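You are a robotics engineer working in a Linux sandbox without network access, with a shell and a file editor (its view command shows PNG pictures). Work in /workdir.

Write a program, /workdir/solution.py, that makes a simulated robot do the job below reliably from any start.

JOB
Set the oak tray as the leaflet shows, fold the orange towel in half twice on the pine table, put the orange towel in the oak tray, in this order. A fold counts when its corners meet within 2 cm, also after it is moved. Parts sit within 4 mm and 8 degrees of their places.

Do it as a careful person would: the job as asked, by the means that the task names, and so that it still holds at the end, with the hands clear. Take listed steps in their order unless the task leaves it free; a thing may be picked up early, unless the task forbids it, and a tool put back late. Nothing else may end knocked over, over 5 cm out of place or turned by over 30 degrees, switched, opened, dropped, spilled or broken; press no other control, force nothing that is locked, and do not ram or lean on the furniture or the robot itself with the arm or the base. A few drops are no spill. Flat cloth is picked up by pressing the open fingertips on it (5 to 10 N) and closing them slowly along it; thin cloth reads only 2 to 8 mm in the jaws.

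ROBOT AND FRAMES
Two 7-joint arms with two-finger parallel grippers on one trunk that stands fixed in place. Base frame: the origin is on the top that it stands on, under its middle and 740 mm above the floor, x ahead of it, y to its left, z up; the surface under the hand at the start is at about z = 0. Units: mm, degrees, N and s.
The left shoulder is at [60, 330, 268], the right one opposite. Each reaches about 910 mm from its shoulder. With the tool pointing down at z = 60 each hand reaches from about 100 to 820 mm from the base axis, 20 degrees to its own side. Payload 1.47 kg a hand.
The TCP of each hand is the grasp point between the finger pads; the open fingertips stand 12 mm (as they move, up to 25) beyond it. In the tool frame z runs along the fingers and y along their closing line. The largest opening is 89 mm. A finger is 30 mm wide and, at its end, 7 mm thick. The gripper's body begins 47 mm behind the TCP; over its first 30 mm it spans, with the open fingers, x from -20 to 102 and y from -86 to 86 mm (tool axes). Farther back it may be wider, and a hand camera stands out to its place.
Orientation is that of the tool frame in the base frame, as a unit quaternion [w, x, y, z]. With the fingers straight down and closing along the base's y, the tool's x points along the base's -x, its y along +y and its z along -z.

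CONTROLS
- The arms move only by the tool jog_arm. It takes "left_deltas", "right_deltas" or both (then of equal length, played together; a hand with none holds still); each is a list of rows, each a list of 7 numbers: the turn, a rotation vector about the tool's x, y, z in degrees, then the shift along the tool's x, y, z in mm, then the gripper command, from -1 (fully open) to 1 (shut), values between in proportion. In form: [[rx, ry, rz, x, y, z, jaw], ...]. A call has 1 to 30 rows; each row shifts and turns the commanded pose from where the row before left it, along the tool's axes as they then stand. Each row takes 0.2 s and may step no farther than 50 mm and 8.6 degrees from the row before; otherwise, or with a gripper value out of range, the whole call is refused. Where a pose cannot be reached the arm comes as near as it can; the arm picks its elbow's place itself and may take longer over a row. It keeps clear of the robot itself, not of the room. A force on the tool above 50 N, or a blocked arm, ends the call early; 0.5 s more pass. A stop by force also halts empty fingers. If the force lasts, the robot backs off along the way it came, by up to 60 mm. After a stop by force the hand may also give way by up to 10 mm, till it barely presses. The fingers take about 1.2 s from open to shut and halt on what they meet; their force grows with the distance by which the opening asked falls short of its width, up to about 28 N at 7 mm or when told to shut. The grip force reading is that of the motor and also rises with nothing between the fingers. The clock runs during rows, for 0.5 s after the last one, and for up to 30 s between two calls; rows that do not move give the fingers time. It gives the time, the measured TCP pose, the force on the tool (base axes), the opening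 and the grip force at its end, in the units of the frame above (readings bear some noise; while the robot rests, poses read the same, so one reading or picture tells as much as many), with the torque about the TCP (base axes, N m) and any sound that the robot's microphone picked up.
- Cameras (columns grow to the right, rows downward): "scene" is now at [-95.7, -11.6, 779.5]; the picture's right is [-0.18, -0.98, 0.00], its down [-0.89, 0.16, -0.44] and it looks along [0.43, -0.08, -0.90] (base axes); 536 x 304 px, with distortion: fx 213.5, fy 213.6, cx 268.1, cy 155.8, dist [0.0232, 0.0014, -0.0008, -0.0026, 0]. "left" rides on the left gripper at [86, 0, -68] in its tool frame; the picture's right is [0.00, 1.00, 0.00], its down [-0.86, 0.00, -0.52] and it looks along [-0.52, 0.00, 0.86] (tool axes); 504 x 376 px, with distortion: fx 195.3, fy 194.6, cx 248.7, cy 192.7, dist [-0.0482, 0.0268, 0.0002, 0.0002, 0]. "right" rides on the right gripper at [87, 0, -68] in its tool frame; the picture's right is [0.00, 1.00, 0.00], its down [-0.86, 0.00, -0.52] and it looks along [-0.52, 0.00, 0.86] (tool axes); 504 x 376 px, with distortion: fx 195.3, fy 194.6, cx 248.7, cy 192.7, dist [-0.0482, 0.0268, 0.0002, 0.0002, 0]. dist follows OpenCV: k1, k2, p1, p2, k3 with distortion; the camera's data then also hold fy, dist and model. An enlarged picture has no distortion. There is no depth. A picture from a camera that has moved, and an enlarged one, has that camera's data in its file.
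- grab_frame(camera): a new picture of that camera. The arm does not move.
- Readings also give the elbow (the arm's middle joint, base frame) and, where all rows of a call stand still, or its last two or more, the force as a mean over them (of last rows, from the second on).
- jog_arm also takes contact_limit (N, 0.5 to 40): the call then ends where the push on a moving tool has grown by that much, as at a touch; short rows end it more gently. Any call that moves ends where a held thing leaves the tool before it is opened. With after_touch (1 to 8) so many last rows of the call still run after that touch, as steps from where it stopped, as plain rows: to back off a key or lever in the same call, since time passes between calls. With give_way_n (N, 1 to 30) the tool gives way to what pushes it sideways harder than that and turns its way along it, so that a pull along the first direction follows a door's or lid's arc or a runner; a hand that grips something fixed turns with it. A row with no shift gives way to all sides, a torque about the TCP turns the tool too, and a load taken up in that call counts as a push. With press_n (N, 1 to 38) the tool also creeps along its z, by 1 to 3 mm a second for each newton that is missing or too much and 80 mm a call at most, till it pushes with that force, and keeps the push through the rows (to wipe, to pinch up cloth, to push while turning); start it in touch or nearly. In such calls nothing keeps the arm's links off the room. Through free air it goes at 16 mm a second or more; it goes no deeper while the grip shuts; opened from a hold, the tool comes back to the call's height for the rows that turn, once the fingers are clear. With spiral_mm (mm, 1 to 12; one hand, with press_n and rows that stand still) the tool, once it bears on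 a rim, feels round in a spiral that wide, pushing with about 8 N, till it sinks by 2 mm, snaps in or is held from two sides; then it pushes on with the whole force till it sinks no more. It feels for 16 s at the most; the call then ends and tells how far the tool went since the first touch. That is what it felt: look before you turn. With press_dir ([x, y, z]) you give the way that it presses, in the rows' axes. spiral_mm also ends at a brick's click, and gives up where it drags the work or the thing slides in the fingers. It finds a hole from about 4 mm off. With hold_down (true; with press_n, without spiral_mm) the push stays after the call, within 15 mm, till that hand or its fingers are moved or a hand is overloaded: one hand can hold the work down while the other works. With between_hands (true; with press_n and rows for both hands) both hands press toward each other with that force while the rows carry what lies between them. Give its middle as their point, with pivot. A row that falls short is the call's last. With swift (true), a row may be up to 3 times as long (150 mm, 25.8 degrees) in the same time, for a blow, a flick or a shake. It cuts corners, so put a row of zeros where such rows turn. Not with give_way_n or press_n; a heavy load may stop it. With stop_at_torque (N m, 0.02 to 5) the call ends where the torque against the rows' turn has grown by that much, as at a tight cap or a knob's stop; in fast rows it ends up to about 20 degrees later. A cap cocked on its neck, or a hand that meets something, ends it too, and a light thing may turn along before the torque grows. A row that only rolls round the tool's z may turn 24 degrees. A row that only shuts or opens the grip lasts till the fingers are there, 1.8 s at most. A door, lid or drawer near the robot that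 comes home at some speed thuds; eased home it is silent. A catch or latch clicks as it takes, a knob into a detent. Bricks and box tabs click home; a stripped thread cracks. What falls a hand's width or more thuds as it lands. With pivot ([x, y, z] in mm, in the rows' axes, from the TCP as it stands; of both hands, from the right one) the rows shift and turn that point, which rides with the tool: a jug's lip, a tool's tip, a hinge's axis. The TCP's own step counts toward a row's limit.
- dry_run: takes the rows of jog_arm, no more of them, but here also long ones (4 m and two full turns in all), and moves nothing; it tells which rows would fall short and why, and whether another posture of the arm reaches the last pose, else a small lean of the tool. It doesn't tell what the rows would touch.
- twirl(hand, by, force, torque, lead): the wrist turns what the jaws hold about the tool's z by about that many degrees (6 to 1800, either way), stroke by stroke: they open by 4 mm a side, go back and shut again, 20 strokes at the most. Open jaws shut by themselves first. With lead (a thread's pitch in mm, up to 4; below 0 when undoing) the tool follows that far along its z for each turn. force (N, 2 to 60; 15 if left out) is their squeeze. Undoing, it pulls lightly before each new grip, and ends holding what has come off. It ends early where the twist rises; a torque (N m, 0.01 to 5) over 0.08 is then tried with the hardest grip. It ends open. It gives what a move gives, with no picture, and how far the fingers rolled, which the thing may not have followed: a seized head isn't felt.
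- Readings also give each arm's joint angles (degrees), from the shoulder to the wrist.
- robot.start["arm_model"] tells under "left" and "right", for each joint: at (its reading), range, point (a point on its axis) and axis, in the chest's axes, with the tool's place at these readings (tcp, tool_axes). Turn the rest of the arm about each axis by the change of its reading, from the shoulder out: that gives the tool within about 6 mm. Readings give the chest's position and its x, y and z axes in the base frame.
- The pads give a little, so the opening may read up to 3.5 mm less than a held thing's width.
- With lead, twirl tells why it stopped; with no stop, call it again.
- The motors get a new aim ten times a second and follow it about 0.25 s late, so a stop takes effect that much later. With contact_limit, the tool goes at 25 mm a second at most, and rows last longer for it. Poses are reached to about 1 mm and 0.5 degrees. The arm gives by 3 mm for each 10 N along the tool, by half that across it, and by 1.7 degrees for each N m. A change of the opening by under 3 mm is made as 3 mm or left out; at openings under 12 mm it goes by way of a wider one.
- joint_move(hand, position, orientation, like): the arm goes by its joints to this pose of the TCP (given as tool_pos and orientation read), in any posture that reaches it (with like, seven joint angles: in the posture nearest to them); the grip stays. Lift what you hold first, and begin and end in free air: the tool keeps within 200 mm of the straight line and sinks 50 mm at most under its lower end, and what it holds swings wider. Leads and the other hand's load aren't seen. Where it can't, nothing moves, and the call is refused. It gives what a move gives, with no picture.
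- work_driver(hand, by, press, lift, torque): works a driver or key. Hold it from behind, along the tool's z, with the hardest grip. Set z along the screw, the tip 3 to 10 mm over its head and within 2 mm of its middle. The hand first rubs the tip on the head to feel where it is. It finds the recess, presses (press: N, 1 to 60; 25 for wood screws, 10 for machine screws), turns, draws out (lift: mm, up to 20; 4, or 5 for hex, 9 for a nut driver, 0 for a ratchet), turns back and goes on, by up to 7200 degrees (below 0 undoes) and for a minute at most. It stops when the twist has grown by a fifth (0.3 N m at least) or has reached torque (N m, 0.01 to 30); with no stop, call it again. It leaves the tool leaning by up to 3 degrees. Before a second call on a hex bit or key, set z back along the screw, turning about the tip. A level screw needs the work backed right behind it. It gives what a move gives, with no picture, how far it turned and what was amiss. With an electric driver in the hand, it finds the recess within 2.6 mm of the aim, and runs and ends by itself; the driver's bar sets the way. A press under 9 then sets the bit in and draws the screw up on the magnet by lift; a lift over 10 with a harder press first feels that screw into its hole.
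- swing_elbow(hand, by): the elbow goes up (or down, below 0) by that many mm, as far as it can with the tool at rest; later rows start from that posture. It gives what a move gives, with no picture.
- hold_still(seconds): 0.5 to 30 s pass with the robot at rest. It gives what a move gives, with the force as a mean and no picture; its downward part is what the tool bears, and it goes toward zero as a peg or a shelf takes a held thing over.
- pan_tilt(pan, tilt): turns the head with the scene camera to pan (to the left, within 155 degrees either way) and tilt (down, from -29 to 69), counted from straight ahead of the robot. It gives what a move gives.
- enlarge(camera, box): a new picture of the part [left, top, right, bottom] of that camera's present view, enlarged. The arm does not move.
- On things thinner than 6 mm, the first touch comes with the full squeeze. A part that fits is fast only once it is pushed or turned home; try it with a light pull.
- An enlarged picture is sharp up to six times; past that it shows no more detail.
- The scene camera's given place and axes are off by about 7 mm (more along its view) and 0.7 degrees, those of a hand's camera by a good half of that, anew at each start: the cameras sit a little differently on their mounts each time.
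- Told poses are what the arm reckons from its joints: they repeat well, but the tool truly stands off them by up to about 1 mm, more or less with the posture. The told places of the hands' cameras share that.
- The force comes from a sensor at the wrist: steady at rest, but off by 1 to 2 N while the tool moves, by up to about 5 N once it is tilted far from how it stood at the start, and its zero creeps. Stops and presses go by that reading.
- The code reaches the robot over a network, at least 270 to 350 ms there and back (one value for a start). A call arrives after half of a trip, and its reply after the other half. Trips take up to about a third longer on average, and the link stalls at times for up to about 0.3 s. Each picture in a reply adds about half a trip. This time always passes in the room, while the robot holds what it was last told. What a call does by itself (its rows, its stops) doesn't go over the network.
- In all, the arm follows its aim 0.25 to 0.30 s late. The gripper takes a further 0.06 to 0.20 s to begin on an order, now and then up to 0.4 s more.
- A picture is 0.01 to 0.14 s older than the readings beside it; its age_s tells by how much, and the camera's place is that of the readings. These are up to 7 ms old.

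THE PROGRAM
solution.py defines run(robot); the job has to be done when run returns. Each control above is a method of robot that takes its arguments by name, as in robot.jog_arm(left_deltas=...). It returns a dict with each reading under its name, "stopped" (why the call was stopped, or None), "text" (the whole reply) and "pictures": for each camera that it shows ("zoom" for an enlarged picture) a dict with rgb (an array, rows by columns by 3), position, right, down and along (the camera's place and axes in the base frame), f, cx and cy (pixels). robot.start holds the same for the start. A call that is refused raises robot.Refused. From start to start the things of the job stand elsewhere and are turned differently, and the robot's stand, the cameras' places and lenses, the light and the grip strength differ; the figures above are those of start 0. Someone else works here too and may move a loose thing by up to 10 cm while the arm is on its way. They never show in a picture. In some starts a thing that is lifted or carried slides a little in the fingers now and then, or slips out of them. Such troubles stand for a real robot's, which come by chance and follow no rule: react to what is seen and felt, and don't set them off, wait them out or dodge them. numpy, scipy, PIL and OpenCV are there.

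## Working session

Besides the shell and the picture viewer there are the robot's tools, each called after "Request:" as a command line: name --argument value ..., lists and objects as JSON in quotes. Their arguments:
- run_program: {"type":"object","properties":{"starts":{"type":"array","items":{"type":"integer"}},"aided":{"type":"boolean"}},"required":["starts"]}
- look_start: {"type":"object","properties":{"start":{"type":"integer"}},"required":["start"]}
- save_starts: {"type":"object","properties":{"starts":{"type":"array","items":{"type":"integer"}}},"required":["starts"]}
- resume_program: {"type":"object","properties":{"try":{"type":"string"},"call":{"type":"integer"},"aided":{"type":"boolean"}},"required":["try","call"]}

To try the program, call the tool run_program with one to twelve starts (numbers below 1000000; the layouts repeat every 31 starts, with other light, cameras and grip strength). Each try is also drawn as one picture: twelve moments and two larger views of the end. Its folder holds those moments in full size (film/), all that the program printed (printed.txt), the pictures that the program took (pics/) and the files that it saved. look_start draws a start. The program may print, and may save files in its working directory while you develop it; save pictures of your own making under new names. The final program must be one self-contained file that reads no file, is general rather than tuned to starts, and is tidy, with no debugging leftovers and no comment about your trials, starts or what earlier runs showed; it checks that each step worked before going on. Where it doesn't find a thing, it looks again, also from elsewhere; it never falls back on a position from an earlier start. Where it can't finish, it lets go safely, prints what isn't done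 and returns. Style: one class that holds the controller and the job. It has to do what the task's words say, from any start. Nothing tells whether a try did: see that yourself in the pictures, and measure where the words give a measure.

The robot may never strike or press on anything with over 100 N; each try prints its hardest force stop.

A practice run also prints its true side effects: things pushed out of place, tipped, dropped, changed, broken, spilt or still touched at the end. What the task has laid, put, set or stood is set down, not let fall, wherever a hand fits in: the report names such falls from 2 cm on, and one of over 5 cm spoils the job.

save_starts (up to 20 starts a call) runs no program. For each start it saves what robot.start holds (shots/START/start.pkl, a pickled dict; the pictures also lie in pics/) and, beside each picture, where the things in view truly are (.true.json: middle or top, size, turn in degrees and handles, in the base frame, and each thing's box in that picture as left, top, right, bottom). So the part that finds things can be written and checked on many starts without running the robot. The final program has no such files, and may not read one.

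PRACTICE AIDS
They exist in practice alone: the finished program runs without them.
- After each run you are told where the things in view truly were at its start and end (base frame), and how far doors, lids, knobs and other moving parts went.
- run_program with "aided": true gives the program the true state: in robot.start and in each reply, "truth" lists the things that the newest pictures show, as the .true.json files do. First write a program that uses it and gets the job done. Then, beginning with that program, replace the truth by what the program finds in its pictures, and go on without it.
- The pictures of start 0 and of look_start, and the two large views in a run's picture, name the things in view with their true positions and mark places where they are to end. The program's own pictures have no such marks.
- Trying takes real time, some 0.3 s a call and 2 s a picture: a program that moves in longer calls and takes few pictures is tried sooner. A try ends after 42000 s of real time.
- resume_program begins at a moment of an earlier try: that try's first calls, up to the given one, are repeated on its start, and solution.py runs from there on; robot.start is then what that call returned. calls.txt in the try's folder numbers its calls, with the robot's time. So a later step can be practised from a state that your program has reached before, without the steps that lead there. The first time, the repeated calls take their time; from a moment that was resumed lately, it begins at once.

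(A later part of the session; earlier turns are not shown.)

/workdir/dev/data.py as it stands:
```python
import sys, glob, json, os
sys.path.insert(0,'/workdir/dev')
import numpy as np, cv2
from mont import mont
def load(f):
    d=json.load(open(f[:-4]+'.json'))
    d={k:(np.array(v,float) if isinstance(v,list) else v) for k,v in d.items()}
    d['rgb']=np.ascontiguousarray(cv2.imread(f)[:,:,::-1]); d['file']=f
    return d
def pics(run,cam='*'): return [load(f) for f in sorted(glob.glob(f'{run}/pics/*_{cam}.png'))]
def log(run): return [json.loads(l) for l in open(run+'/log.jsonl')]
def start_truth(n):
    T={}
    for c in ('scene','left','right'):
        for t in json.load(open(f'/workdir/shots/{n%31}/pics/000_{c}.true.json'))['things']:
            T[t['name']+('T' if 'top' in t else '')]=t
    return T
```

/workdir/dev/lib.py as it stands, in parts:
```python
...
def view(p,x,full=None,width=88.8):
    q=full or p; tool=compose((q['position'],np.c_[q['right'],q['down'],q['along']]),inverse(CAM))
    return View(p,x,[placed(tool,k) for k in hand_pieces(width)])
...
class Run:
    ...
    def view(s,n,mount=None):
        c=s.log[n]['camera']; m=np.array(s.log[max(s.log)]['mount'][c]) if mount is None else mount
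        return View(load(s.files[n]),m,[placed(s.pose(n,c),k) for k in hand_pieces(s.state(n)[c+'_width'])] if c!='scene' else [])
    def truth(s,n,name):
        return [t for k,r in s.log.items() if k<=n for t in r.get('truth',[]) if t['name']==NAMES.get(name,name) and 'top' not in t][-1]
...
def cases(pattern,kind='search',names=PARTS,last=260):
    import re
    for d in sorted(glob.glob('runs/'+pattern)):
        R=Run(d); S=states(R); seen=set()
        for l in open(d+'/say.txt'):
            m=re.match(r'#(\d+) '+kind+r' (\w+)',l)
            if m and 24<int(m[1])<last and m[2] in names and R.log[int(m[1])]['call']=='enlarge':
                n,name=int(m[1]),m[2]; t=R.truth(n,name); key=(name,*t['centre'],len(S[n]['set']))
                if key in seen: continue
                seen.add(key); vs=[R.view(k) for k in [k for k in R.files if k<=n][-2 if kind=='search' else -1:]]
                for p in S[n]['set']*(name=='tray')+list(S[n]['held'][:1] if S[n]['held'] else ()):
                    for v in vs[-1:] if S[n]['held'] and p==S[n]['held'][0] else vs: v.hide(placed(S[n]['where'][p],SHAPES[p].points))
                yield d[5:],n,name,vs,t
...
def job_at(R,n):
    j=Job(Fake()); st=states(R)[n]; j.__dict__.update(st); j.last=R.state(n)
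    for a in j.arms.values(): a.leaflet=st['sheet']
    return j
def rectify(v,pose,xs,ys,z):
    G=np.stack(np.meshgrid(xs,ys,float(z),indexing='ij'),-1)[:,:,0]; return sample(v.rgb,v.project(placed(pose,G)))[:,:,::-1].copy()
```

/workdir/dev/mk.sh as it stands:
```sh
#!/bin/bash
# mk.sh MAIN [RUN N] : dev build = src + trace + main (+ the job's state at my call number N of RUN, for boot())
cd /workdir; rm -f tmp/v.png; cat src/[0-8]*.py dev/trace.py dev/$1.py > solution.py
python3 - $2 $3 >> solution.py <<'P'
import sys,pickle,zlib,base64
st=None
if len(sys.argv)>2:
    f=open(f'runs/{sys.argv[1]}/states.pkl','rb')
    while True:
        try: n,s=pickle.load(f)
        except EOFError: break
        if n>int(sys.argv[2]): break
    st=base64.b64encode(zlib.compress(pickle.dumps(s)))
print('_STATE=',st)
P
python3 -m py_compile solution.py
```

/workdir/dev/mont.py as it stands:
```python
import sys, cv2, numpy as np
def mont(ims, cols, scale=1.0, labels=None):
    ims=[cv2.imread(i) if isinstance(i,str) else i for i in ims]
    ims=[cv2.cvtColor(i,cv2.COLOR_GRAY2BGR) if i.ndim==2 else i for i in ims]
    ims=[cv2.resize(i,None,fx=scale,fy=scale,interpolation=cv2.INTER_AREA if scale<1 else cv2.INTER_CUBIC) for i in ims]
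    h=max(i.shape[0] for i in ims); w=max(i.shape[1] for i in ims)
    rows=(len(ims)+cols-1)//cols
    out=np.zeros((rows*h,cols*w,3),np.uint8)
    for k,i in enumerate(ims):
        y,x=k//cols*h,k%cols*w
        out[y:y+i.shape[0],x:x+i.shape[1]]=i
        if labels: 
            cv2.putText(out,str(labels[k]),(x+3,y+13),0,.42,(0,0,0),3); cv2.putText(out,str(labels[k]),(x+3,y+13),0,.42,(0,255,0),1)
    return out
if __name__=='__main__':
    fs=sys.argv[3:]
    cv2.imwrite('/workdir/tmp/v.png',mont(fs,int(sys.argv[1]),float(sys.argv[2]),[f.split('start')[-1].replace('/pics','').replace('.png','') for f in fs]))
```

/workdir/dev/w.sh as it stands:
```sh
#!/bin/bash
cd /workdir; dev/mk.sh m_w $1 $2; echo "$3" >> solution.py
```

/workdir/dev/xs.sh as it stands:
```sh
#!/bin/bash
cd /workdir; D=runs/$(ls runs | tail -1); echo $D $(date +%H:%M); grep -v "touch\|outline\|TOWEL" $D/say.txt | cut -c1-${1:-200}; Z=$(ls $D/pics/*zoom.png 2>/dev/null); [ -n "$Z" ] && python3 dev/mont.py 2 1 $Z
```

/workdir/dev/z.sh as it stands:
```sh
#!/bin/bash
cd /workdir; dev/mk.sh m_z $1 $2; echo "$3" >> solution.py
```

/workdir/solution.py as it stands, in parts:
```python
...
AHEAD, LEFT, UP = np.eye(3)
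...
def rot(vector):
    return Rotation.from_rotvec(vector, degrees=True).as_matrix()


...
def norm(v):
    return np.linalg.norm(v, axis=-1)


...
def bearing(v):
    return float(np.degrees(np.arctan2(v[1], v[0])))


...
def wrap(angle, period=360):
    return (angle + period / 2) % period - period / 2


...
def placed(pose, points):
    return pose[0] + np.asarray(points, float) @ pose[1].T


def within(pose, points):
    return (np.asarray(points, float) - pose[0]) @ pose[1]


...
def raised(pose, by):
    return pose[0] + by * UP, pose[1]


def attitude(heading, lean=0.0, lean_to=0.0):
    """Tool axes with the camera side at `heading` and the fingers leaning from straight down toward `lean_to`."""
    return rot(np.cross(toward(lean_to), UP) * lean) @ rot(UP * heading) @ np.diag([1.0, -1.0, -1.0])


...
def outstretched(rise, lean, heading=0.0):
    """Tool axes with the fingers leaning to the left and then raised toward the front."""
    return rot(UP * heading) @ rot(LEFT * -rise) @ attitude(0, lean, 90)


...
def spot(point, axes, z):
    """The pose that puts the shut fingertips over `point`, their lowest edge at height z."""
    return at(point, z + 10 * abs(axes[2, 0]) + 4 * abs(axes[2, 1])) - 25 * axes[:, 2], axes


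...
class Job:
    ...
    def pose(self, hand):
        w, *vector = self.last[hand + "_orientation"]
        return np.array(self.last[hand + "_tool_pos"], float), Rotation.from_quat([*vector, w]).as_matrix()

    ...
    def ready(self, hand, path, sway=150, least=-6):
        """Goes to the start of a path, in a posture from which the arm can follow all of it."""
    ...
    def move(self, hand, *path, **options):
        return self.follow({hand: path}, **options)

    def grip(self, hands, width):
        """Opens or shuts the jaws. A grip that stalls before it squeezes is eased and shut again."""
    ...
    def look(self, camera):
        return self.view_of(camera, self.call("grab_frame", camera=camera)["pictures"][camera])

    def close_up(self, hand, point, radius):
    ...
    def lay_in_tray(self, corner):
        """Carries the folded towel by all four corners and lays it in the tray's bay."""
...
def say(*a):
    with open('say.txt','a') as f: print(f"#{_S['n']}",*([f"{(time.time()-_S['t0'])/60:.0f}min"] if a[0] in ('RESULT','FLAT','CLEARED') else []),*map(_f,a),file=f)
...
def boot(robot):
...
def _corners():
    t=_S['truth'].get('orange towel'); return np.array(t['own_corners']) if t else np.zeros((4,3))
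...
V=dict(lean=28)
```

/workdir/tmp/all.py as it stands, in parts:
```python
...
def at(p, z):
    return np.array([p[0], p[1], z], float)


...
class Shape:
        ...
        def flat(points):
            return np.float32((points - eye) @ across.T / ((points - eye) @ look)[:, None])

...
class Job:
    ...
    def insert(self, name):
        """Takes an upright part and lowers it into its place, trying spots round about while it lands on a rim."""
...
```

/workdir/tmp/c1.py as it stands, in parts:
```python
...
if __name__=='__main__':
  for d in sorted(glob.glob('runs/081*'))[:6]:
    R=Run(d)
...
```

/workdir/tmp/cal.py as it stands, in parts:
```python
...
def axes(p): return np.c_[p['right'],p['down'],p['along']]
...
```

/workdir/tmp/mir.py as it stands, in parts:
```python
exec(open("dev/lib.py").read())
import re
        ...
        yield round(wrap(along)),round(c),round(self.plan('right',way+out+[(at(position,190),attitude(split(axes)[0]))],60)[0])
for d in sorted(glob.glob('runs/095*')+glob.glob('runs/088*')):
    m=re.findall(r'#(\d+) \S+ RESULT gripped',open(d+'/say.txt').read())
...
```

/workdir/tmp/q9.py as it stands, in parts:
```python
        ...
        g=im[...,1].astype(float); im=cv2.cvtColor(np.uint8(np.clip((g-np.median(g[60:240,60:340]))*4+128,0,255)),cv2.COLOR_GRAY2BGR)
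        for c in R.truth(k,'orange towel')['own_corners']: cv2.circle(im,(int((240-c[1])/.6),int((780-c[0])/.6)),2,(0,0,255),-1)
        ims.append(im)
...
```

```bash
cd /workdir && dev/xs.sh
```

```text
runs/098_start640 12:09
#4 R hang [2,1,0,3] [594,108,325] [[4,1,5],[-4,-8,19],[6,6,10]] 2D 17.2 3D 21.0
#4 room 22.7 86 11.7
#7 R laid [2,1,0,3] [496,-171,48] [[3,2,2],[-1,12,16],[8,5,2]] 2D 13.0 3D 20.6
#10 R end [2,1,0,3] [484,-168,34] [[0,6,-6],[-2,27,-6],[5,20,-20]] 2D 28.0 3D 29.1
#14 SETBACK the fold has not held
```

```bash
cd /workdir && ls runs/098_start640/pics; cat dev/mont.py | head -20; python3 dev/mont.py 3 1 runs/098_start640/pics/00[4-9]*right.png
```

```text
529_left.json
529_left.png
530_right.json
530_right.png
531_scene.json
531_scene.png
532_scene.json
532_scene.png
535_right.json
535_right.png
538_right.json
538_right.png
540_right.json
540_right.png
542_right.json
542_right.png
import sys, cv2, numpy as np
def mont(ims, cols, scale=1.0, labels=None):
    ims=[cv2.imread(i) if isinstance(i,str) else i for i in ims]
    ims=[cv2.cvtColor(i,cv2.COLOR_GRAY2BGR) if i.ndim==2 else i for i in ims]
    ims=[cv2.resize(i,None,fx=scale,fy=scale,interpolation=cv2.INTER_AREA if scale<1 else cv2.INTER_CUBIC) for i in ims]
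    h=max(i.shape[0] for i in ims); w=max(i.shape[1] for i in ims)
    rows=(len(ims)+cols-1)//cols
    out=np.zeros((rows*h,cols*w,3),np.uint8)
    for k,i in enumerate(ims):
        y,x=k//cols*h,k%cols*w
        out[y:y+i.shape[0],x:x+i.shape[1]]=i
        if labels: 
            cv2.putText(out,str(labels[k]),(x+3,y+13),0,.42,(0,0,0),3); cv2.putText(out,str(labels[k]),(x+3,y+13),0,.42,(0,255,0),1)
    return out
if __name__=='__main__':
    fs=sys.argv[3:]
    cv2.imwrite('/workdir/tmp/v.png',mont(fs,int(sys.argv[1]),float(sys.argv[2]),[f.split('start')[-1].replace('/pics','').replace('.png','') for f in fs]))[ WARN:0@0.007] global loadsave.cpp:275 findDecoder imread_('runs/098_start640/pics/00[4-9]*right.png'): can't open/read file: check file path/integrity
Traceback (most recent call last):
  File "/workdir/dev/mont.py", line 17, in <module>
    cv2.imwrite('/workdir/tmp/v.png',mont(fs,int(sys.argv[1]),float(sys.argv[2]),[f.split('start')[-1].replace('/pics','').replace('.png','') for f in fs]))
                                     ~~~~^^^^^^^^^^^^^^^^^^^^^^^^^^^^^^^^^^^^^^^^^^^^^^^^^^^^^^^^^^^^^^^^^^^^^^^^^^^^^^^^^^^^^^^^^^^^^^^^^^^^^^^^^^^^^^^^^^
  File "/workdir/dev/mont.py", line 4, in mont
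    ims=[cv2.cvtColor(i,cv2.COLOR_GRAY2BGR) if i.ndim==2 else i for i in ims]
                                               ^^^^^^
AttributeError: 'NoneType' object has no attribute 'ndim'
```

View /workdir/tmp/v.png

```text
The path /workdir/tmp/v.png does not exist. Please provide a valid path.
```

```bash
cd /workdir && python3 dev/mont.py 3 0.9 runs/098_start640/pics/{535,538,540}_right.png
```

```text
(no output)
```

View /workdir/tmp/v.png

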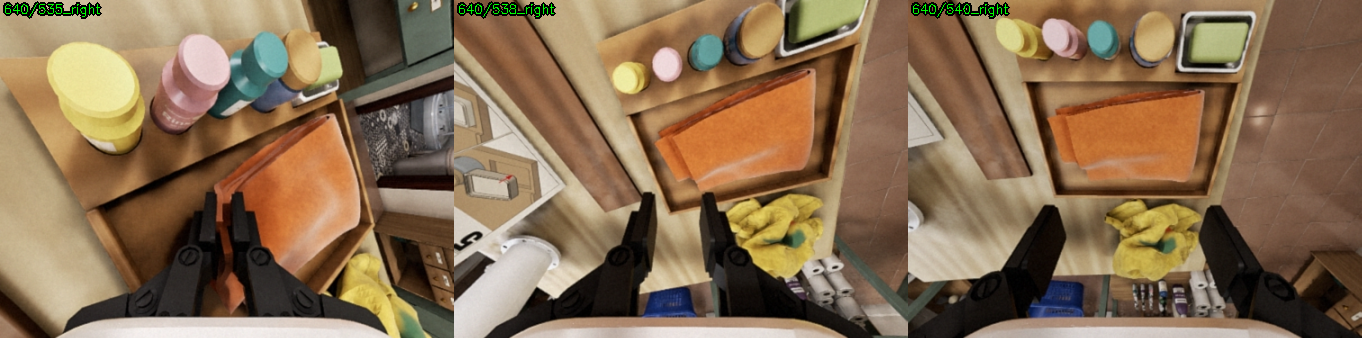

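```bash
cd /workdir && ls runs/097_start640/pics/*.png runs/097_start640/film; python3 - <<'E'
import cv2,glob,sys
sys.path.insert(0,'dev')
from mont import mont
fs=sorted(glob.glob('runs/097_start640/pics/*scene.png'))[-4:]
ims=[cv2.imread(f)[20:130,120:270] for f in fs]
cv2.imwrite('tmp/v.png',mont([ims[0],ims[-1]],2,4))
E
```

```text
runs/097_start640/pics/483_left.png
runs/097_start640/pics/484_right.png
runs/097_start640/pics/485_scene.png
runs/097_start640/pics/492_scene.png
runs/097_start640/pics/500_scene.png
runs/097_start640/pics/502_scene.png
runs/097_start640/pics/505_scene.png

runs/097_start640/film:
00_879s.png
01_882s.png
02_882s.png
03_901s.png
04_901s.png
05_918s.png
06_918s.png
07_926s.png
08_926s.png
09_930s.png
10_930s.png
11_931s.png
```

View /workdir/tmp/v.png

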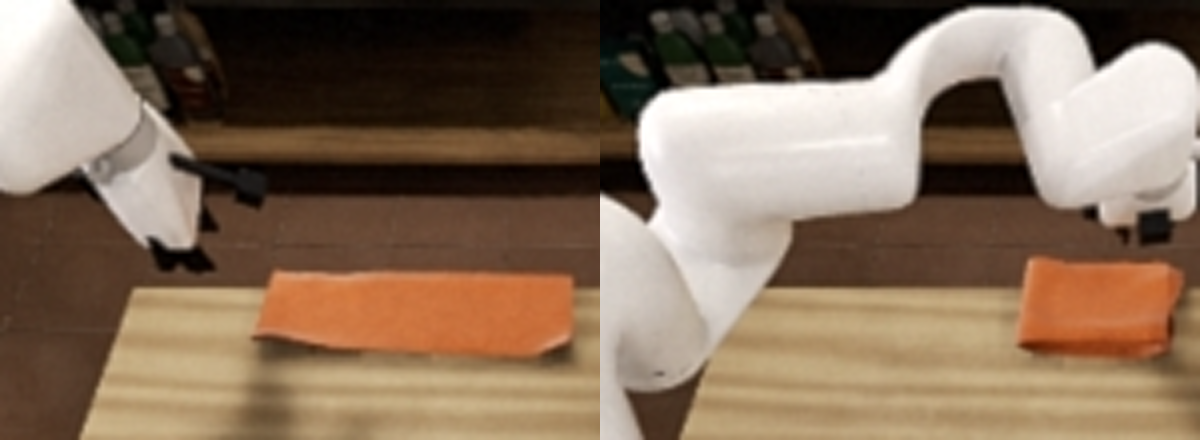

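```bash
cd /workdir; dev/z.sh 095_start640 432 'V=dict(draw=[(36,50,54,30),(-15,30,48,30),(-50,22,45,10),(-98,10,22,-20)],carry=1)'
```

```text
(no output)
```

Request:
resume_program --try "095_start640" --call 432 --aided true

```text
start 640: the program ran to its end; ended at 970 s after 38 calls; force stops 0; side effects: none; picture: runs/099_start640/film.png
truly, at the start (base frame, mm): oak tray middle [570.0, -185.0, 12.0], turned 86.0 degrees; teal miniature middle [354.0, 74.0, 44.0], turned 29.0 degrees; pink miniature middle [349.0, 167.0, 44.0], turned -28.0 degrees; yellow miniature middle [415.0, 87.0, 36.0], turned -83.0 degrees; stoneware crock middle [338.0, -32.0, 31.0], turned 91.0 degrees; wide cork middle [340.0, -102.0, 19.0], turned 91.0 degrees; china dish middle [298.0, -246.0, 20.0], turned 98.0 degrees; olive soap tablet middle [362.0, -168.0, 19.0], turned -12.0 degrees; orange towel middle [570.0, 265.0, 22.0], its own corners [[562.0, 339.0, 3.0], [465.0, 237.0, 15.0], [657.0, 211.0, 3.0], [564.0, 329.0, 78.0]], 29% lying open; pine table top [340.0, -10.0, 0.0], turned -90.0 degrees; oak tray top [567.0, -223.0, 6.0], turned 86.0 degrees; toiletries board middle [339.0, -52.0, 4.0], turned 91.0 degrees; oak tray leaflet middle [174.0, 16.0, 133.0], turned 90.0 degrees
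truly, at the end (base frame, mm): oak tray middle [570.0, -185.0, 12.0], turned 86.0 degrees; teal miniature middle [549.0, -93.0, 42.0], turned 25.0 degrees; pink miniature middle [510.0, -89.0, 42.0], turned -31.0 degrees; yellow miniature middle [470.0, -87.0, 42.0], turned -88.0 degrees; stoneware crock middle [597.0, -96.0, 29.0], turned 87.0 degrees; wide cork middle [598.0, -95.0, 55.0], turned 87.0 degrees; china dish middle [668.0, -101.0, 18.0], turned 86.0 degrees; olive soap tablet middle [668.0, -101.0, 31.0], turned -94.0 degrees; orange towel middle [566.0, -217.0, 18.0], its own corners [[452.0, -262.0, 18.0], [466.0, -267.0, 15.0], [466.0, -266.0, 9.0], [468.0, -265.0, 27.0]], 26% lying open; pine table top [340.0, -10.0, 0.0], turned -90.0 degrees; oak tray top [568.0, -223.0, 6.0], turned 86.0 degrees; yellow t-shirt middle [606.0, -442.0, 31.0], its own corners (two of the hem, then the upper outer ends) [[574.0, -453.0, 9.0], [600.0, -460.0, 1.0], [664.0, -528.0, 1.0], [579.0, -342.0, 2.0]], the middle of its top edge [649.0, -425.0, 2.0], 22% lying open; toiletries board middle [339.0, -52.0, 4.0], turned 91.0 degrees; oak tray leaflet middle [173.0, 16.0, 133.0], turned 90.0 degrees
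```

```bash
cd /workdir && dev/xs.sh
```

```text
runs/099_start640 12:17
#10 R fold1 [753,20,3] [0,2,5] [7,395,-2] [1,-2,6] 2D 395
#10 TIGHT left 4.9 ([686,462,156] y-0 t136)
#17 grip [l,4.8,28.1]
#18 R grip [753,20,3] [0,2,5] [-3,375,36] [-2,-1,2] 2D 375
#20 R landed [751,19,3] [1,2,6] [-27,34,59] [0,-2,0] 2D 43
#23 R away [751,19,3] [1,2,6] [-4,7,19] [-4,-19,-7] 2D 19.4
#31 grip [r,8.8,27.8]
#38 R end [466,-266,9] [0,-1,6] [2,1,18] [-16,3,-9] 2D 16.3
```

```bash
cd /workdir; cat > dev/m_v.py <<'E'
def rep(j,tag,cam='scene',along=0):
    j.look(cam); k=_corners()[V['order']]
    say('R',tag,k[0].astype(int),((k[1:]-k[0])@rot(UP*along)).astype(int),'2D',max(norm((a-b)[:2]) for a in k for b in k),'3D',max(norm(a-b) for a in k for b in k),'tool',(within(j.pose('right'),k)-25*UP)[:,[0,2]].astype(int) if tag!='end' else ''); return k
@guarded
def run(robot):
    j=boot(robot); k=rep(j,'start'); corner=np.array([j.edge+19,placed(j.pose('right'),25*UP)[1]-36,0]); tips=placed(j.pose('right'),25*UP)
    for s in V['do']:
        if s=='pic': j.close_up('right',[0,0,14],60); rep(j,'pic')
        elif np.ndim(s)==0: j.grip(['right'],s)
        else: axes=outstretched(16,s[0]); j.move('right',(tips+[0,*s[1:]]-25*axes[:,2],axes),step=10)
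    rep(j,'gripped'); j.lay_in_tray(corner); a=bearing(j.where['tray'][1][:,0]); rep(j,'end','right',wrap(a+45,180)-45)
E
cat > dev/v.sh <<'E'
#!/bin/bash
cd /workdir; dev/mk.sh m_v $1 $2; echo "$3" >> solution.py
E
chmod +x dev/v.sh; dev/v.sh 095_start640 472 'V=dict(order=[2,1,0,3],do=[0,"pic",(-15,8,8),"pic",26,"pic",0,"pic"])'
```

```text
(no output)
```

Request:
resume_program --try "095_start640" --call 472 --aided true

```text
start 640: the program ran to its end; ended at 991 s after 8 calls; force stops 0; side effects: wt towel is still touched; picture: runs/100_start640/film.png
truly, at the start (base frame, mm): oak tray middle [570.0, -185.0, 12.0], turned 86.0 degrees; teal miniature middle [354.0, 74.0, 44.0], turned 29.0 degrees; pink miniature middle [349.0, 167.0, 44.0], turned -28.0 degrees; yellow miniature middle [415.0, 87.0, 36.0], turned -83.0 degrees; stoneware crock middle [338.0, -32.0, 31.0], turned 91.0 degrees; wide cork middle [340.0, -102.0, 19.0], turned 91.0 degrees; china dish middle [298.0, -246.0, 20.0], turned 98.0 degrees; olive soap tablet middle [362.0, -168.0, 19.0], turned -12.0 degrees; orange towel middle [570.0, 265.0, 22.0], its own corners [[562.0, 339.0, 3.0], [465.0, 237.0, 15.0], [657.0, 211.0, 3.0], [564.0, 329.0, 78.0]], 29% lying open; pine table top [340.0, -10.0, 0.0], turned -90.0 degrees; oak tray top [567.0, -223.0, 6.0], turned 86.0 degrees; toiletries board middle [339.0, -52.0, 4.0], turned 91.0 degrees; oak tray leaflet middle [174.0, 16.0, 133.0], turned 90.0 degrees
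truly, at the end (base frame, mm): oak tray middle [570.0, -185.0, 12.0], turned 86.0 degrees; teal miniature middle [549.0, -93.0, 42.0], turned 25.0 degrees; pink miniature middle [510.0, -89.0, 42.0], turned -31.0 degrees; yellow miniature middle [470.0, -87.0, 42.0], turned -88.0 degrees; stoneware crock middle [597.0, -96.0, 29.0], turned 87.0 degrees; wide cork middle [598.0, -95.0, 55.0], turned 87.0 degrees; china dish middle [668.0, -101.0, 18.0], turned 86.0 degrees; olive soap tablet middle [668.0, -101.0, 31.0], turned -94.0 degrees; orange towel middle [701.0, 122.0, 13.0], its own corners [[746.0, 42.0, 57.0], [752.0, 50.0, 41.0], [747.0, 49.0, 37.0], [757.0, 54.0, 45.0]], 24% lying open; pine table top [340.0, -10.0, 0.0], turned -90.0 degrees; oak tray top [568.0, -223.0, 6.0], turned 86.0 degrees; toiletries board middle [339.0, -52.0, 4.0], turned 91.0 degrees
```

```bash
cd /workdir && dev/xs.sh; python3 dev/mont.py 4 0.7 runs/100*/pics/*zoom.png
```

```text
runs/100_start640 12:25
#4 R start [750,32,25] [[4,1,7],[-2,-12,15],[7,7,16]] 2D 21.0 3D 21.0 tool [[-2,-17],[3,-21],[0,-37],[8,-23]]
#5 grip [r,9.2,28.1]
#7 R pic [748,42,33] [[5,0,4],[0,-12,17],[10,2,10]] 2D 17.2 3D 20.8 tool [[-2,-17],[3,-19],[2,-37],[10,-21]]
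#8 TEXT jog_arm [right hand out of reach, approached as far as the arm can: row 4 (row 4: joint 1 at its end (1 is at the shoulder); short by 4.0 m]
#8 SETBACK a pose is out of reach[ WARN:0@0.007] global loadsave.cpp:275 findDecoder imread_('runs/100*/pics/*zoom.png'): can't open/read file: check file path/integrity
Traceback (most recent call last):
  File "/workdir/dev/mont.py", line 17, in <module>
    cv2.imwrite('/workdir/tmp/v.png',mont(fs,int(sys.argv[1]),float(sys.argv[2]),[f.split('start')[-1].replace('/pics','').replace('.png','') for f in fs]))
                                     ~~~~^^^^^^^^^^^^^^^^^^^^^^^^^^^^^^^^^^^^^^^^^^^^^^^^^^^^^^^^^^^^^^^^^^^^^^^^^^^^^^^^^^^^^^^^^^^^^^^^^^^^^^^^^^^^^^^^^^
  File "/workdir/dev/mont.py", line 4, in mont
    ims=[cv2.cvtColor(i,cv2.COLOR_GRAY2BGR) if i.ndim==2 else i for i in ims]
                                               ^^^^^^
AttributeError: 'NoneType' object has no attribute 'ndim'
```

View /workdir/tmp/v.png

```text
The path /workdir/tmp/v.png does not exist. Please provide a valid path.
```

```bash
cd /workdir; cat > tmp/face.py <<'E'
exec(open("dev/lib.py").read())
import re
rows=[]
for d in sorted(glob.glob('runs/081*')+glob.glob('runs/088*')+glob.glob('runs/094*')+glob.glob('runs/095*')):
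    txt=open(d+'/say.txt').read(); m=re.findall(r'#(\d+) (?:\S+ )?FLAT',txt)
    if not m: continue
    R=Run(d)
    for n in map(int,m[:1]):
        k=np.array(R.truth(n,'orange towel')['own_corners']); face=np.sign(np.cross(k[1]-k[0],k[2]-k[1])[2])
        far=np.argsort(k[:,0])[2:].tolist(); o=sorted(range(4),key=lambda i:(k[i,1]>k[:,1].mean(),i in far)); q=k[o]
        pre=txt[:txt.index('FLAT')]; f2=re.findall(r'RESULT fold2 (\d+)',txt); e=re.findall(r'RESULT end (\d+)',txt)
        rows.append((face,d[5:],o,(q[1]-q[0])[:2],(q[3]-q[2])[:2],'shear',round(((q[1]-q[0])[1]+(q[3]-q[2])[1])/2+(q[2]+q[3]-q[0]-q[1])[0]/2*275/395,1),'flaps',pre.count('on top'),f2[:1],e[:1]))
for r in sorted(rows,key=lambda r:r[0]): print(*r)
E
python3 tmp/face.py
```

```text
-1.0 081_start105 [2, 1, 3, 0] [269. -14.] [273.  -1.] shear 2.9 flaps 0 ['19'] ['18']
-1.0 088_start314 [2, 1, 3, 0] [267. -12.] [272.   0.] shear 4.1 flaps 1 ['20'] ['20']
-1.0 088_start318 [0, 3, 1, 2] [271.   2.] [267.  12.] shear 2.1 flaps 1 ['20'] ['20']
-1.0 094_start626 [0, 3, 1, 2] [273.  -4.] [272.   6.] shear 1.3 flaps 1 [] []
-1.0 094_start632 [2, 1, 3, 0] [270. -25.] [274.   6.] shear 1.6 flaps 1 [] []
-1.0 094_start636 [2, 1, 3, 0] [263. -34.] [273. -19.] shear 2.7 flaps 1 [] []
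-1.0 095_start632 [0, 3, 1, 2] [264. -11.] [273.   4.] shear 3.8 flaps 2 ['21'] ['20']
-1.0 095_start638 [2, 1, 3, 0] [268.  -7.] [269.  13.] shear 2.0 flaps 3 ['19'] ['18']
-1.0 095_start640 [2, 1, 3, 0] [266. -10.] [273.  -1.] shear 3.2 flaps 1 ['20'] ['22']
1.0 081_start101 [3, 0, 2, 1] [273. -33.] [266. -11.] shear -0.8 flaps 0 ['17'] []
1.0 081_start110 [1, 2, 0, 3] [268. -35.] [273. -22.] shear 3.9 flaps 0 ['18'] ['17']
1.0 081_start115 [1, 2, 0, 3] [271.   1.] [266.  12.] shear -0.1 flaps 0 ['14'] ['19']
1.0 081_start116 [3, 0, 2, 1] [269. -39.] [272. -24.] shear 4.4 flaps 0 ['22'] ['23']
1.0 081_start153 [1, 2, 0, 3] [266. -26.] [273. -13.] shear 3.8 flaps 0 [] []
1.0 081_start93 [1, 2, 0, 3] [260. -19.] [271.  -8.] shear 5.6 flaps 0 ['15'] ['18']
1.0 081_start94 [3, 0, 2, 1] [274.  -9.] [273.   0.] shear 2.8 flaps 0 ['22'] ['24']
1.0 081_start96 [3, 0, 2, 1] [269. -35.] [272. -23.] shear 4.1 flaps 0 ['24'] ['26']
1.0 081_start98 [3, 0, 2, 1] [269. -16.] [274.  -5.] shear 3.1 flaps 0 ['24'] ['28']
1.0 088_start310 [1, 2, 0, 3] [269. -32.] [273. -19.] shear 4.4 flaps 0 ['16'] ['13']
1.0 088_start311 [3, 0, 2, 1] [264. -20.] [272.  -6.] shear 3.7 flaps 0 ['17'] ['13']
1.0 088_start312 [3, 0, 2, 1] [271. -42.] [271. -29.] shear -1.4 flaps 0 ['14'] ['15']
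1.0 088_start313 [1, 2, 0, 3] [265.  -5.] [273.   2.] shear 7.6 flaps 0 ['16'] ['15']
1.0 088_start323 [3, 0, 2, 1] [261. -33.] [271. -30.] shear 12.4 flaps 2 ['17'] ['16']
1.0 088_start335 [3, 0, 2, 1] [269. -30.] [271. -17.] shear 0.9 flaps 0 ['15'] ['14']
1.0 088_start337 [3, 0, 2, 1] [270. -34.] [270. -20.] shear 0.2 flaps 0 ['15'] ['14']
1.0 088_start340 [3, 0, 2, 1] [270. -25.] [272. -15.] shear 2.3 flaps 0 ['13'] ['13']
1.0 094_start623 [3, 0, 2, 1] [270. -30.] [272. -18.] shear 5.2 flaps 0 [] []
1.0 094_start625 [3, 0, 2, 1] [266. -24.] [272. -15.] shear 3.5 flaps 0 [] []
1.0 094_start627 [3, 0, 2, 1] [266. -13.] [272.  -3.] shear 4.5 flaps 0 [] []
1.0 094_start629 [3, 0, 2, 1] [261. -23.] [272. -12.] shear 5.1 flaps 0 [] []
1.0 094_start631 [3, 0, 2, 1] [270. -18.] [272. -10.] shear 2.0 flaps 0 [] []
1.0 094_start634 [3, 0, 2, 1] [267. -42.] [272. -28.] shear -1.2 flaps 0 [] []
1.0 094_start635 [3, 0, 2, 1] [269. -43.] [268. -26.] shear -3.5 flaps 0 [] []
1.0 095_start623 [3, 0, 2, 1] [273.  -7.] [272.   2.] shear 3.4 flaps 0 ['17'] ['16']
1.0 095_start627 [3, 0, 2, 1] [269. -12.] [272.  -2.] shear 5.2 flaps 0 ['17'] ['15']
1.0 095_start639 [3, 0, 2, 1] [271.  -5.] [272.   4.] shear 2.6 flaps 0 ['16'] ['13']
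1.0 095_start641 [3, 0, 2, 1] [271.   0.] [272.   8.] shear 0.9 flaps 0 ['17'] ['15']
1.0 095_start642 [3, 0, 2, 1] [273.  -4.] [273.   8.] shear 2.7 flaps 0 ['12'] ['13']
1.0 095_start643 [3, 0, 2, 1] [273.  -2.] [277.   7.] shear 2.5 flaps 0 ['15'] ['17']
1.0 095_start644 [3, 0, 2, 1] [271. -30.] [272. -21.] shear 4.1 flaps 0 ['17'] ['17']
```

```bash
cd /workdir && cat > tmp/face2.py <<'E'
exec(open("dev/lib.py").read())
import re
from mont import mont
ims=[];L=[]
for s in (640,632,638,644,641,642,623,643):
    d=f'runs/095_start{s}'; txt=open(d+'/say.txt').read(); n=int(re.findall(r'#(\d+) \S+ RESULT end',txt)[-1]); R=Run(d); k=np.array(R.truth(n,'orange towel')['own_corners'])
    j=job_at(R,n); a=wrap(bearing(j.where['tray'][1][:,0])+45,180)-45; pose=(at(k.mean(0),0),rot(UP*a))
    for m in [x for x in R.files if x<=n][-2:]:
        v=R.view(m); im=rectify(v,pose,np.arange(25,-150,-1.),np.arange(60,-30,-1.),22); ims.append(im); L.append(f'{s} {within(pose,v.pose[0])[:2].astype(int)}')
cv2.imwrite('tmp/v.png',mont(ims,8,1.8,L))
E
python3 tmp/face2.py
```

```text
(no output)
```

View /workdir/tmp/v.png

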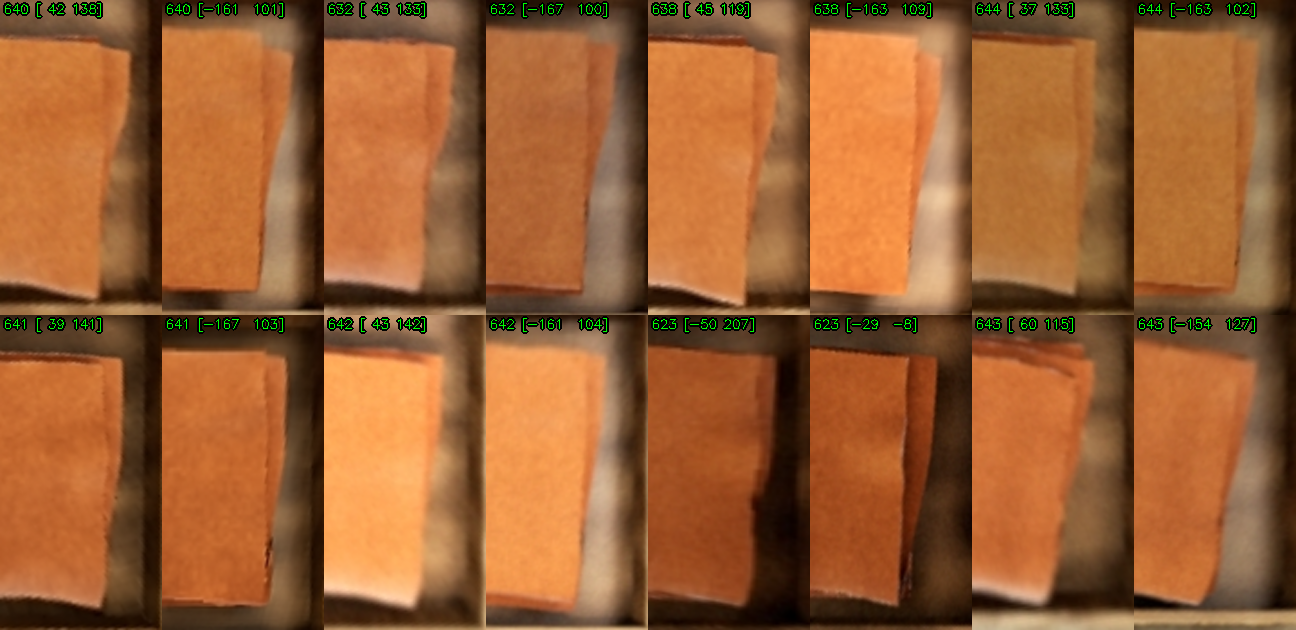

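```bash
cd /workdir && cat > dev/m_u.py <<'E'
def rep(j,tag,along=0):
    j.look('right'); k=_corners()[V['order']]
    say('R',tag,k[0].astype(int),((k[1:]-k[0])@rot(UP*along)).astype(int),'2D',max(norm((a-b)[:2]) for a in k for b in k),'3D',max(norm(a-b) for a in k for b in k),j.last['right_force']); return k
@guarded
def run(robot):
    j=boot(robot); a=V['along']; k=rep(j,'start',a); j.opening['right']=V.get('w',0); F=(at(k[0],0),rot(UP*a)); axes=attitude(V['heading'])
    for name,pts in V['do']:
        P=[spot(placed(F,[x,y,0]),axes,z) for x,y,z in pts]
        j.ready('right',[raised(P[0],40),*P]); j.move('right',*P,step=V.get('step',5)); rep(j,name+' in',a); j.move('right',raised(P[-1],40),step=10); rep(j,name,a)
E
cat > dev/u.sh <<'E'
#!/bin/bash
cd /workdir; dev/mk.sh m_u $1 $2; echo "$3" >> solution.py
E
chmod +x dev/u.sh; dev/u.sh 095_start640 483 'V=dict(order=[2,1,0,3],along=-94,heading=86,do=[("w23",[(-15,45,23),(-15,30,23)]),("w19",[(-15,45,19),(-15,30,19)]),("long21",[(-20,140,21),(-20,25,21)]),("push",[(-10,-30,9),(-10,-12,9)])])'
```

```text
(no output)
```

Request:
resume_program --try "095_start640" --call 483 --aided true

```text
start 640: the program ran to its end; ended at 1047 s after 22 calls; force stops 1, the hardest at 56 N; side effects: wt towel is still touched; picture: runs/101_start640/film.png
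truly, at the start (base frame, mm): oak tray middle [570.0, -185.0, 12.0], turned 86.0 degrees; teal miniature middle [354.0, 74.0, 44.0], turned 29.0 degrees; pink miniature middle [349.0, 167.0, 44.0], turned -28.0 degrees; yellow miniature middle [415.0, 87.0, 36.0], turned -83.0 degrees; stoneware crock middle [338.0, -32.0, 31.0], turned 91.0 degrees; wide cork middle [340.0, -102.0, 19.0], turned 91.0 degrees; china dish middle [298.0, -246.0, 20.0], turned 98.0 degrees; olive soap tablet middle [362.0, -168.0, 19.0], turned -12.0 degrees; orange towel middle [570.0, 265.0, 22.0], its own corners [[562.0, 339.0, 3.0], [465.0, 237.0, 15.0], [657.0, 211.0, 3.0], [564.0, 329.0, 78.0]], 29% lying open; pine table top [340.0, -10.0, 0.0], turned -90.0 degrees; oak tray top [567.0, -223.0, 6.0], turned 86.0 degrees; toiletries board middle [339.0, -52.0, 4.0], turned 91.0 degrees; oak tray leaflet middle [174.0, 16.0, 133.0], turned 90.0 degrees
truly, at the end (base frame, mm): oak tray middle [570.0, -185.0, 12.0], turned 86.0 degrees; teal miniature middle [549.0, -93.0, 42.0], turned 25.0 degrees; pink miniature middle [510.0, -89.0, 42.0], turned -31.0 degrees; yellow miniature middle [470.0, -87.0, 42.0], turned -88.0 degrees; stoneware crock middle [597.0, -96.0, 29.0], turned 87.0 degrees; wide cork middle [597.0, -95.0, 55.0], turned 87.0 degrees; china dish middle [668.0, -101.0, 18.0], turned 86.0 degrees; olive soap tablet middle [668.0, -101.0, 31.0], turned -94.0 degrees; orange towel middle [454.0, -226.0, 40.0], its own corners [[414.0, -252.0, 11.0], [417.0, -263.0, 23.0], [444.0, -264.0, 10.0], [380.0, -240.0, 30.0]], 14% lying open; pine table top [340.0, -10.0, 0.0], turned -90.0 degrees; oak tray top [567.0, -223.0, 6.0], turned 86.0 degrees; toiletries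 board middle [339.0, -52.0, 4.0], turned 91.0 degrees; yellow t-shirt middle [606.0, -442.0, 31.0], its own corners (two of the hem, then the upper outer ends) [[574.0, -453.0, 9.0], [600.0, -460.0, 1.0], [664.0, -528.0, 1.0], [579.0, -342.0, 2.0]], the middle of its top edge [649.0, -425.0, 2.0], 22% lying open; oak tray leaflet middle [173.0, 16.0, 133.0], turned 90.0 degrees
```

```bash
cd /workdir && dev/xs.sh
```

```text
runs/101_start640 12:33
#4 R start [464,-275,9] [[0,0,5],[-7,-14,9],[-1,6,17]] 2D 22.1 3D 23.5 [.10,.10,-.40]
#7 R w23 in [449,-270,9] [[0,1,5],[-7,-12,8],[0,9,20]] 2D 22.8 3D 25.8 [1.0,.40,.30]
#9 R w23 [449,-270,9] [[0,0,5],[-8,-12,9],[0,7,17]] 2D 21.9 3D 23.3 [.50,.10,-.10]
#12 R w19 in [435,-267,9] [[0,3,5],[-5,-1,7],[0,13,29]] 2D 15.7 3D 33 [1.6,.70,2.3]
#14 R w19 [435,-266,9] [[1,3,5],[-4,-1,7],[0,10,27]] 2D 12.5 3D 29.7 [.70,.10,.10]
#18 R long21 in [439,-266,9] [[-3,-2,11],[-9,-5,12],[-5,-11,49]] 2D 12.5 3D 52 [3.0,-.50,2.8]
#20 R long21 [440,-266,11] [[-3,-1,13],[-10,-5,12],[-20,-25,53]] 2D 33 3D 63 [.40,.10,-.30]
#22 TEXT jog_arm [stopped in row 9 (right hand): the force on the tool passed its limit at 56 N (the readings are from after the stop); the commande]
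#22 SETBACK stopped in row 9 (right hand): the force on the tool passed its limit at 56 N (the readings are from after the
```

```bash
cd /workdir; cat > tmp/z.py <<'E'
exec(open("dev/lib.py").read())
import re
rows=[]
for d in sorted(glob.glob('runs/088*')+glob.glob('runs/095*')):
    txt=open(d+'/say.txt').read(); m=re.findall(r'#(\d+) (?:\S+ )?FLAT',txt); e=re.findall(r'#(\d+) \S+ RESULT end',txt); f=re.findall(r'#(\d+) \S+ RESULT fold2',txt)
    if not e: continue
    R=Run(d); k=np.array(R.truth(int(m[0]),'orange towel')['own_corners']); flat=k[:,2]
    far=np.argsort(k[:,0])[2:].tolist(); o=sorted(range(4),key=lambda i:(k[i,1]>k[:,1].mean(),i in far))
    t=R.truth(int(e[0]),'orange towel'); k=np.array(t['own_corners'])[o]; a=R.truth(int(e[0]),'tray')['yaw']; a=wrap(a+45,180)-45
    q=((k-k[0])@rot(UP*a))[[1,3,2]]; k2=np.array(R.truth(int(f[0]),'orange towel')['own_corners'])[o]; q2=(k2-k2[0])[[1,3,2]]
    rows.append((o,d[-3:],'flat z',flat.astype(int),'table x',q2[:,0].astype(int),'out',-q2[:,1].astype(int),'| tray x',q[:,0].astype(int),'out',-q[:,1].astype(int),'z',q[:,2].astype(int),t['top_z']))
for r in sorted(rows,key=lambda r:r[0]): print(*r)
print(t)
E
python3 tmp/z.py
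```

```text
[0, 3, 1, 2] 318 flat z [10  3  3 10] table x [7 6 8] out [-2 14 -6] | tray x [ 5  5 10] out [-1 14 -5] z [ 8 15 19] 39.0
[0, 3, 1, 2] 632 flat z [7 3 3 3] table x [4 5 5] out [ -1  11 -10] | tray x [2 1 2] out [ 0 12 -7] z [ 5 13 19] 37.0
[1, 2, 0, 3] 310 flat z [ 3  4 10  5] table x [ 2  9 -2] out [ 0  5 -7] | tray x [-2  8  1] out [ 3 10 -1] z [ 5  8 16] 35.0
[1, 2, 0, 3] 313 flat z [ 3  3 10  5] table x [ 3 16  9] out [ -1   2 -10] | tray x [-1 13  5] out [ 3  5 -6] z [ 7  9 17] 35.0
[2, 1, 3, 0] 314 flat z [6 3 3 3] table x [ 6 -1  4] out [-1 18  0] | tray x [ 3 -2  2] out [-1 18  0] z [ 5  4 16] 40.0
[2, 1, 3, 0] 638 flat z [ 6 11  3  3] table x [ 1 -8 -3] out [-1 16 -3] | tray x [ 0 -9 -2] out [ 0 15 -1] z [ 5  6 15] 38.0
[2, 1, 3, 0] 640 flat z [8 3 3 3] table x [ 2 -7  1] out [-2 10 -9] | tray x [ 0 -7 -1] out [ 0 14 -6] z [ 5  9 17] 37.0
[3, 0, 2, 1] 311 flat z [ 3  3 11  5] table x [ 2 -1 -5] out [  0   7 -10] | tray x [ 0 -4 -5] out [ 3  8 -4] z [ 4  9 19] 35.0
[3, 0, 2, 1] 312 flat z [3 4 9 3] table x [2 6 7] out [ 5  8 -6] | tray x [-1 10  8] out [ 5  5 -6] z [ 5  7 19] 34.0
[3, 0, 2, 1] 323 flat z [ 3  3 10 15] table x [2 7 3] out [ 1 12 -5] | tray x [0 7 4] out [ 3 14 -1] z [ 4 10 19] 35.0
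[3, 0, 2, 1] 335 flat z [3 3 3 4] table x [1 6 3] out [ 2  9 -6] | tray x [-2 11  8] out [ 4  8 -4] z [ 5  9 16] 33.0
[3, 0, 2, 1] 337 flat z [ 3  4 10  4] table x [2 0 1] out [ 1  9 -6] | tray x [0 0 3] out [ 3 12 -1] z [ 5 10 19] 34.0
[3, 0, 2, 1] 340 flat z [ 3  4 10  5] table x [1 6 0] out [ 3  7 -5] | tray x [0 8 1] out [ 3  5 -6] z [ 5 10 20] 35.0
[3, 0, 2, 1] 623 flat z [ 3  3 10  5] table x [3 4 2] out [ 0  9 -8] | tray x [1 3 1] out [ 1 11 -4] z [ 5 10 20] 33.0
[3, 0, 2, 1] 627 flat z [ 3  3 11  4] table x [ 1  0 -4] out [ 2 10 -7] | tray x [ 0  1 -2] out [ 3  8 -5] z [ 4 10 20] 36.0
[3, 0, 2, 1] 639 flat z [ 3  3 10  4] table x [ 3 -1 -8] out [ 1  9 -6] | tray x [-1 -7 -8] out [ 0  5 -7] z [ 5 10 20] 35.0
[3, 0, 2, 1] 641 flat z [ 3  3 11  8] table x [6 7 5] out [ 1  8 -9] | tray x [ 0  0 -2] out [ 1  7 -6] z [ 5 10 21] 35.0
[3, 0, 2, 1] 642 flat z [ 3  3 10  4] table x [ 2  1 -3] out [ 0  6 -6] | tray x [ 0  2 -2] out [ 2  3 -8] z [ 5 11 21] 37.0
[3, 0, 2, 1] 643 flat z [3 4 8 3] table x [  4  -1 -10] out [ 0  6 -7] | tray x [  1  -6 -12] out [ 5  8 -5] z [ 5 10 21] 36.0
[3, 0, 2, 1] 644 flat z [ 3  3 10  3] table x [2 5 1] out [  1   7 -10] | tray x [2 4 2] out [ 3  8 -8] z [ 4  9 19] 35.0
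{'name': 'orange towel', 'centre': [569.0, -197.0, 17.0], 'corners': [[669.0, -130.0, 18.0], [478.0, -121.0, 9.0], [464.0, -257.0, 19.0], [665.0, -265.0, 16.0]], 'top_z': 35.0, 'own_corners': [[469.0, -255.0, 14.0], [464.0, -257.0, 19.0], [481.0, -256.0, 29.0], [473.0, -253.0, 9.0]], 'lies_open': 0.27}
```

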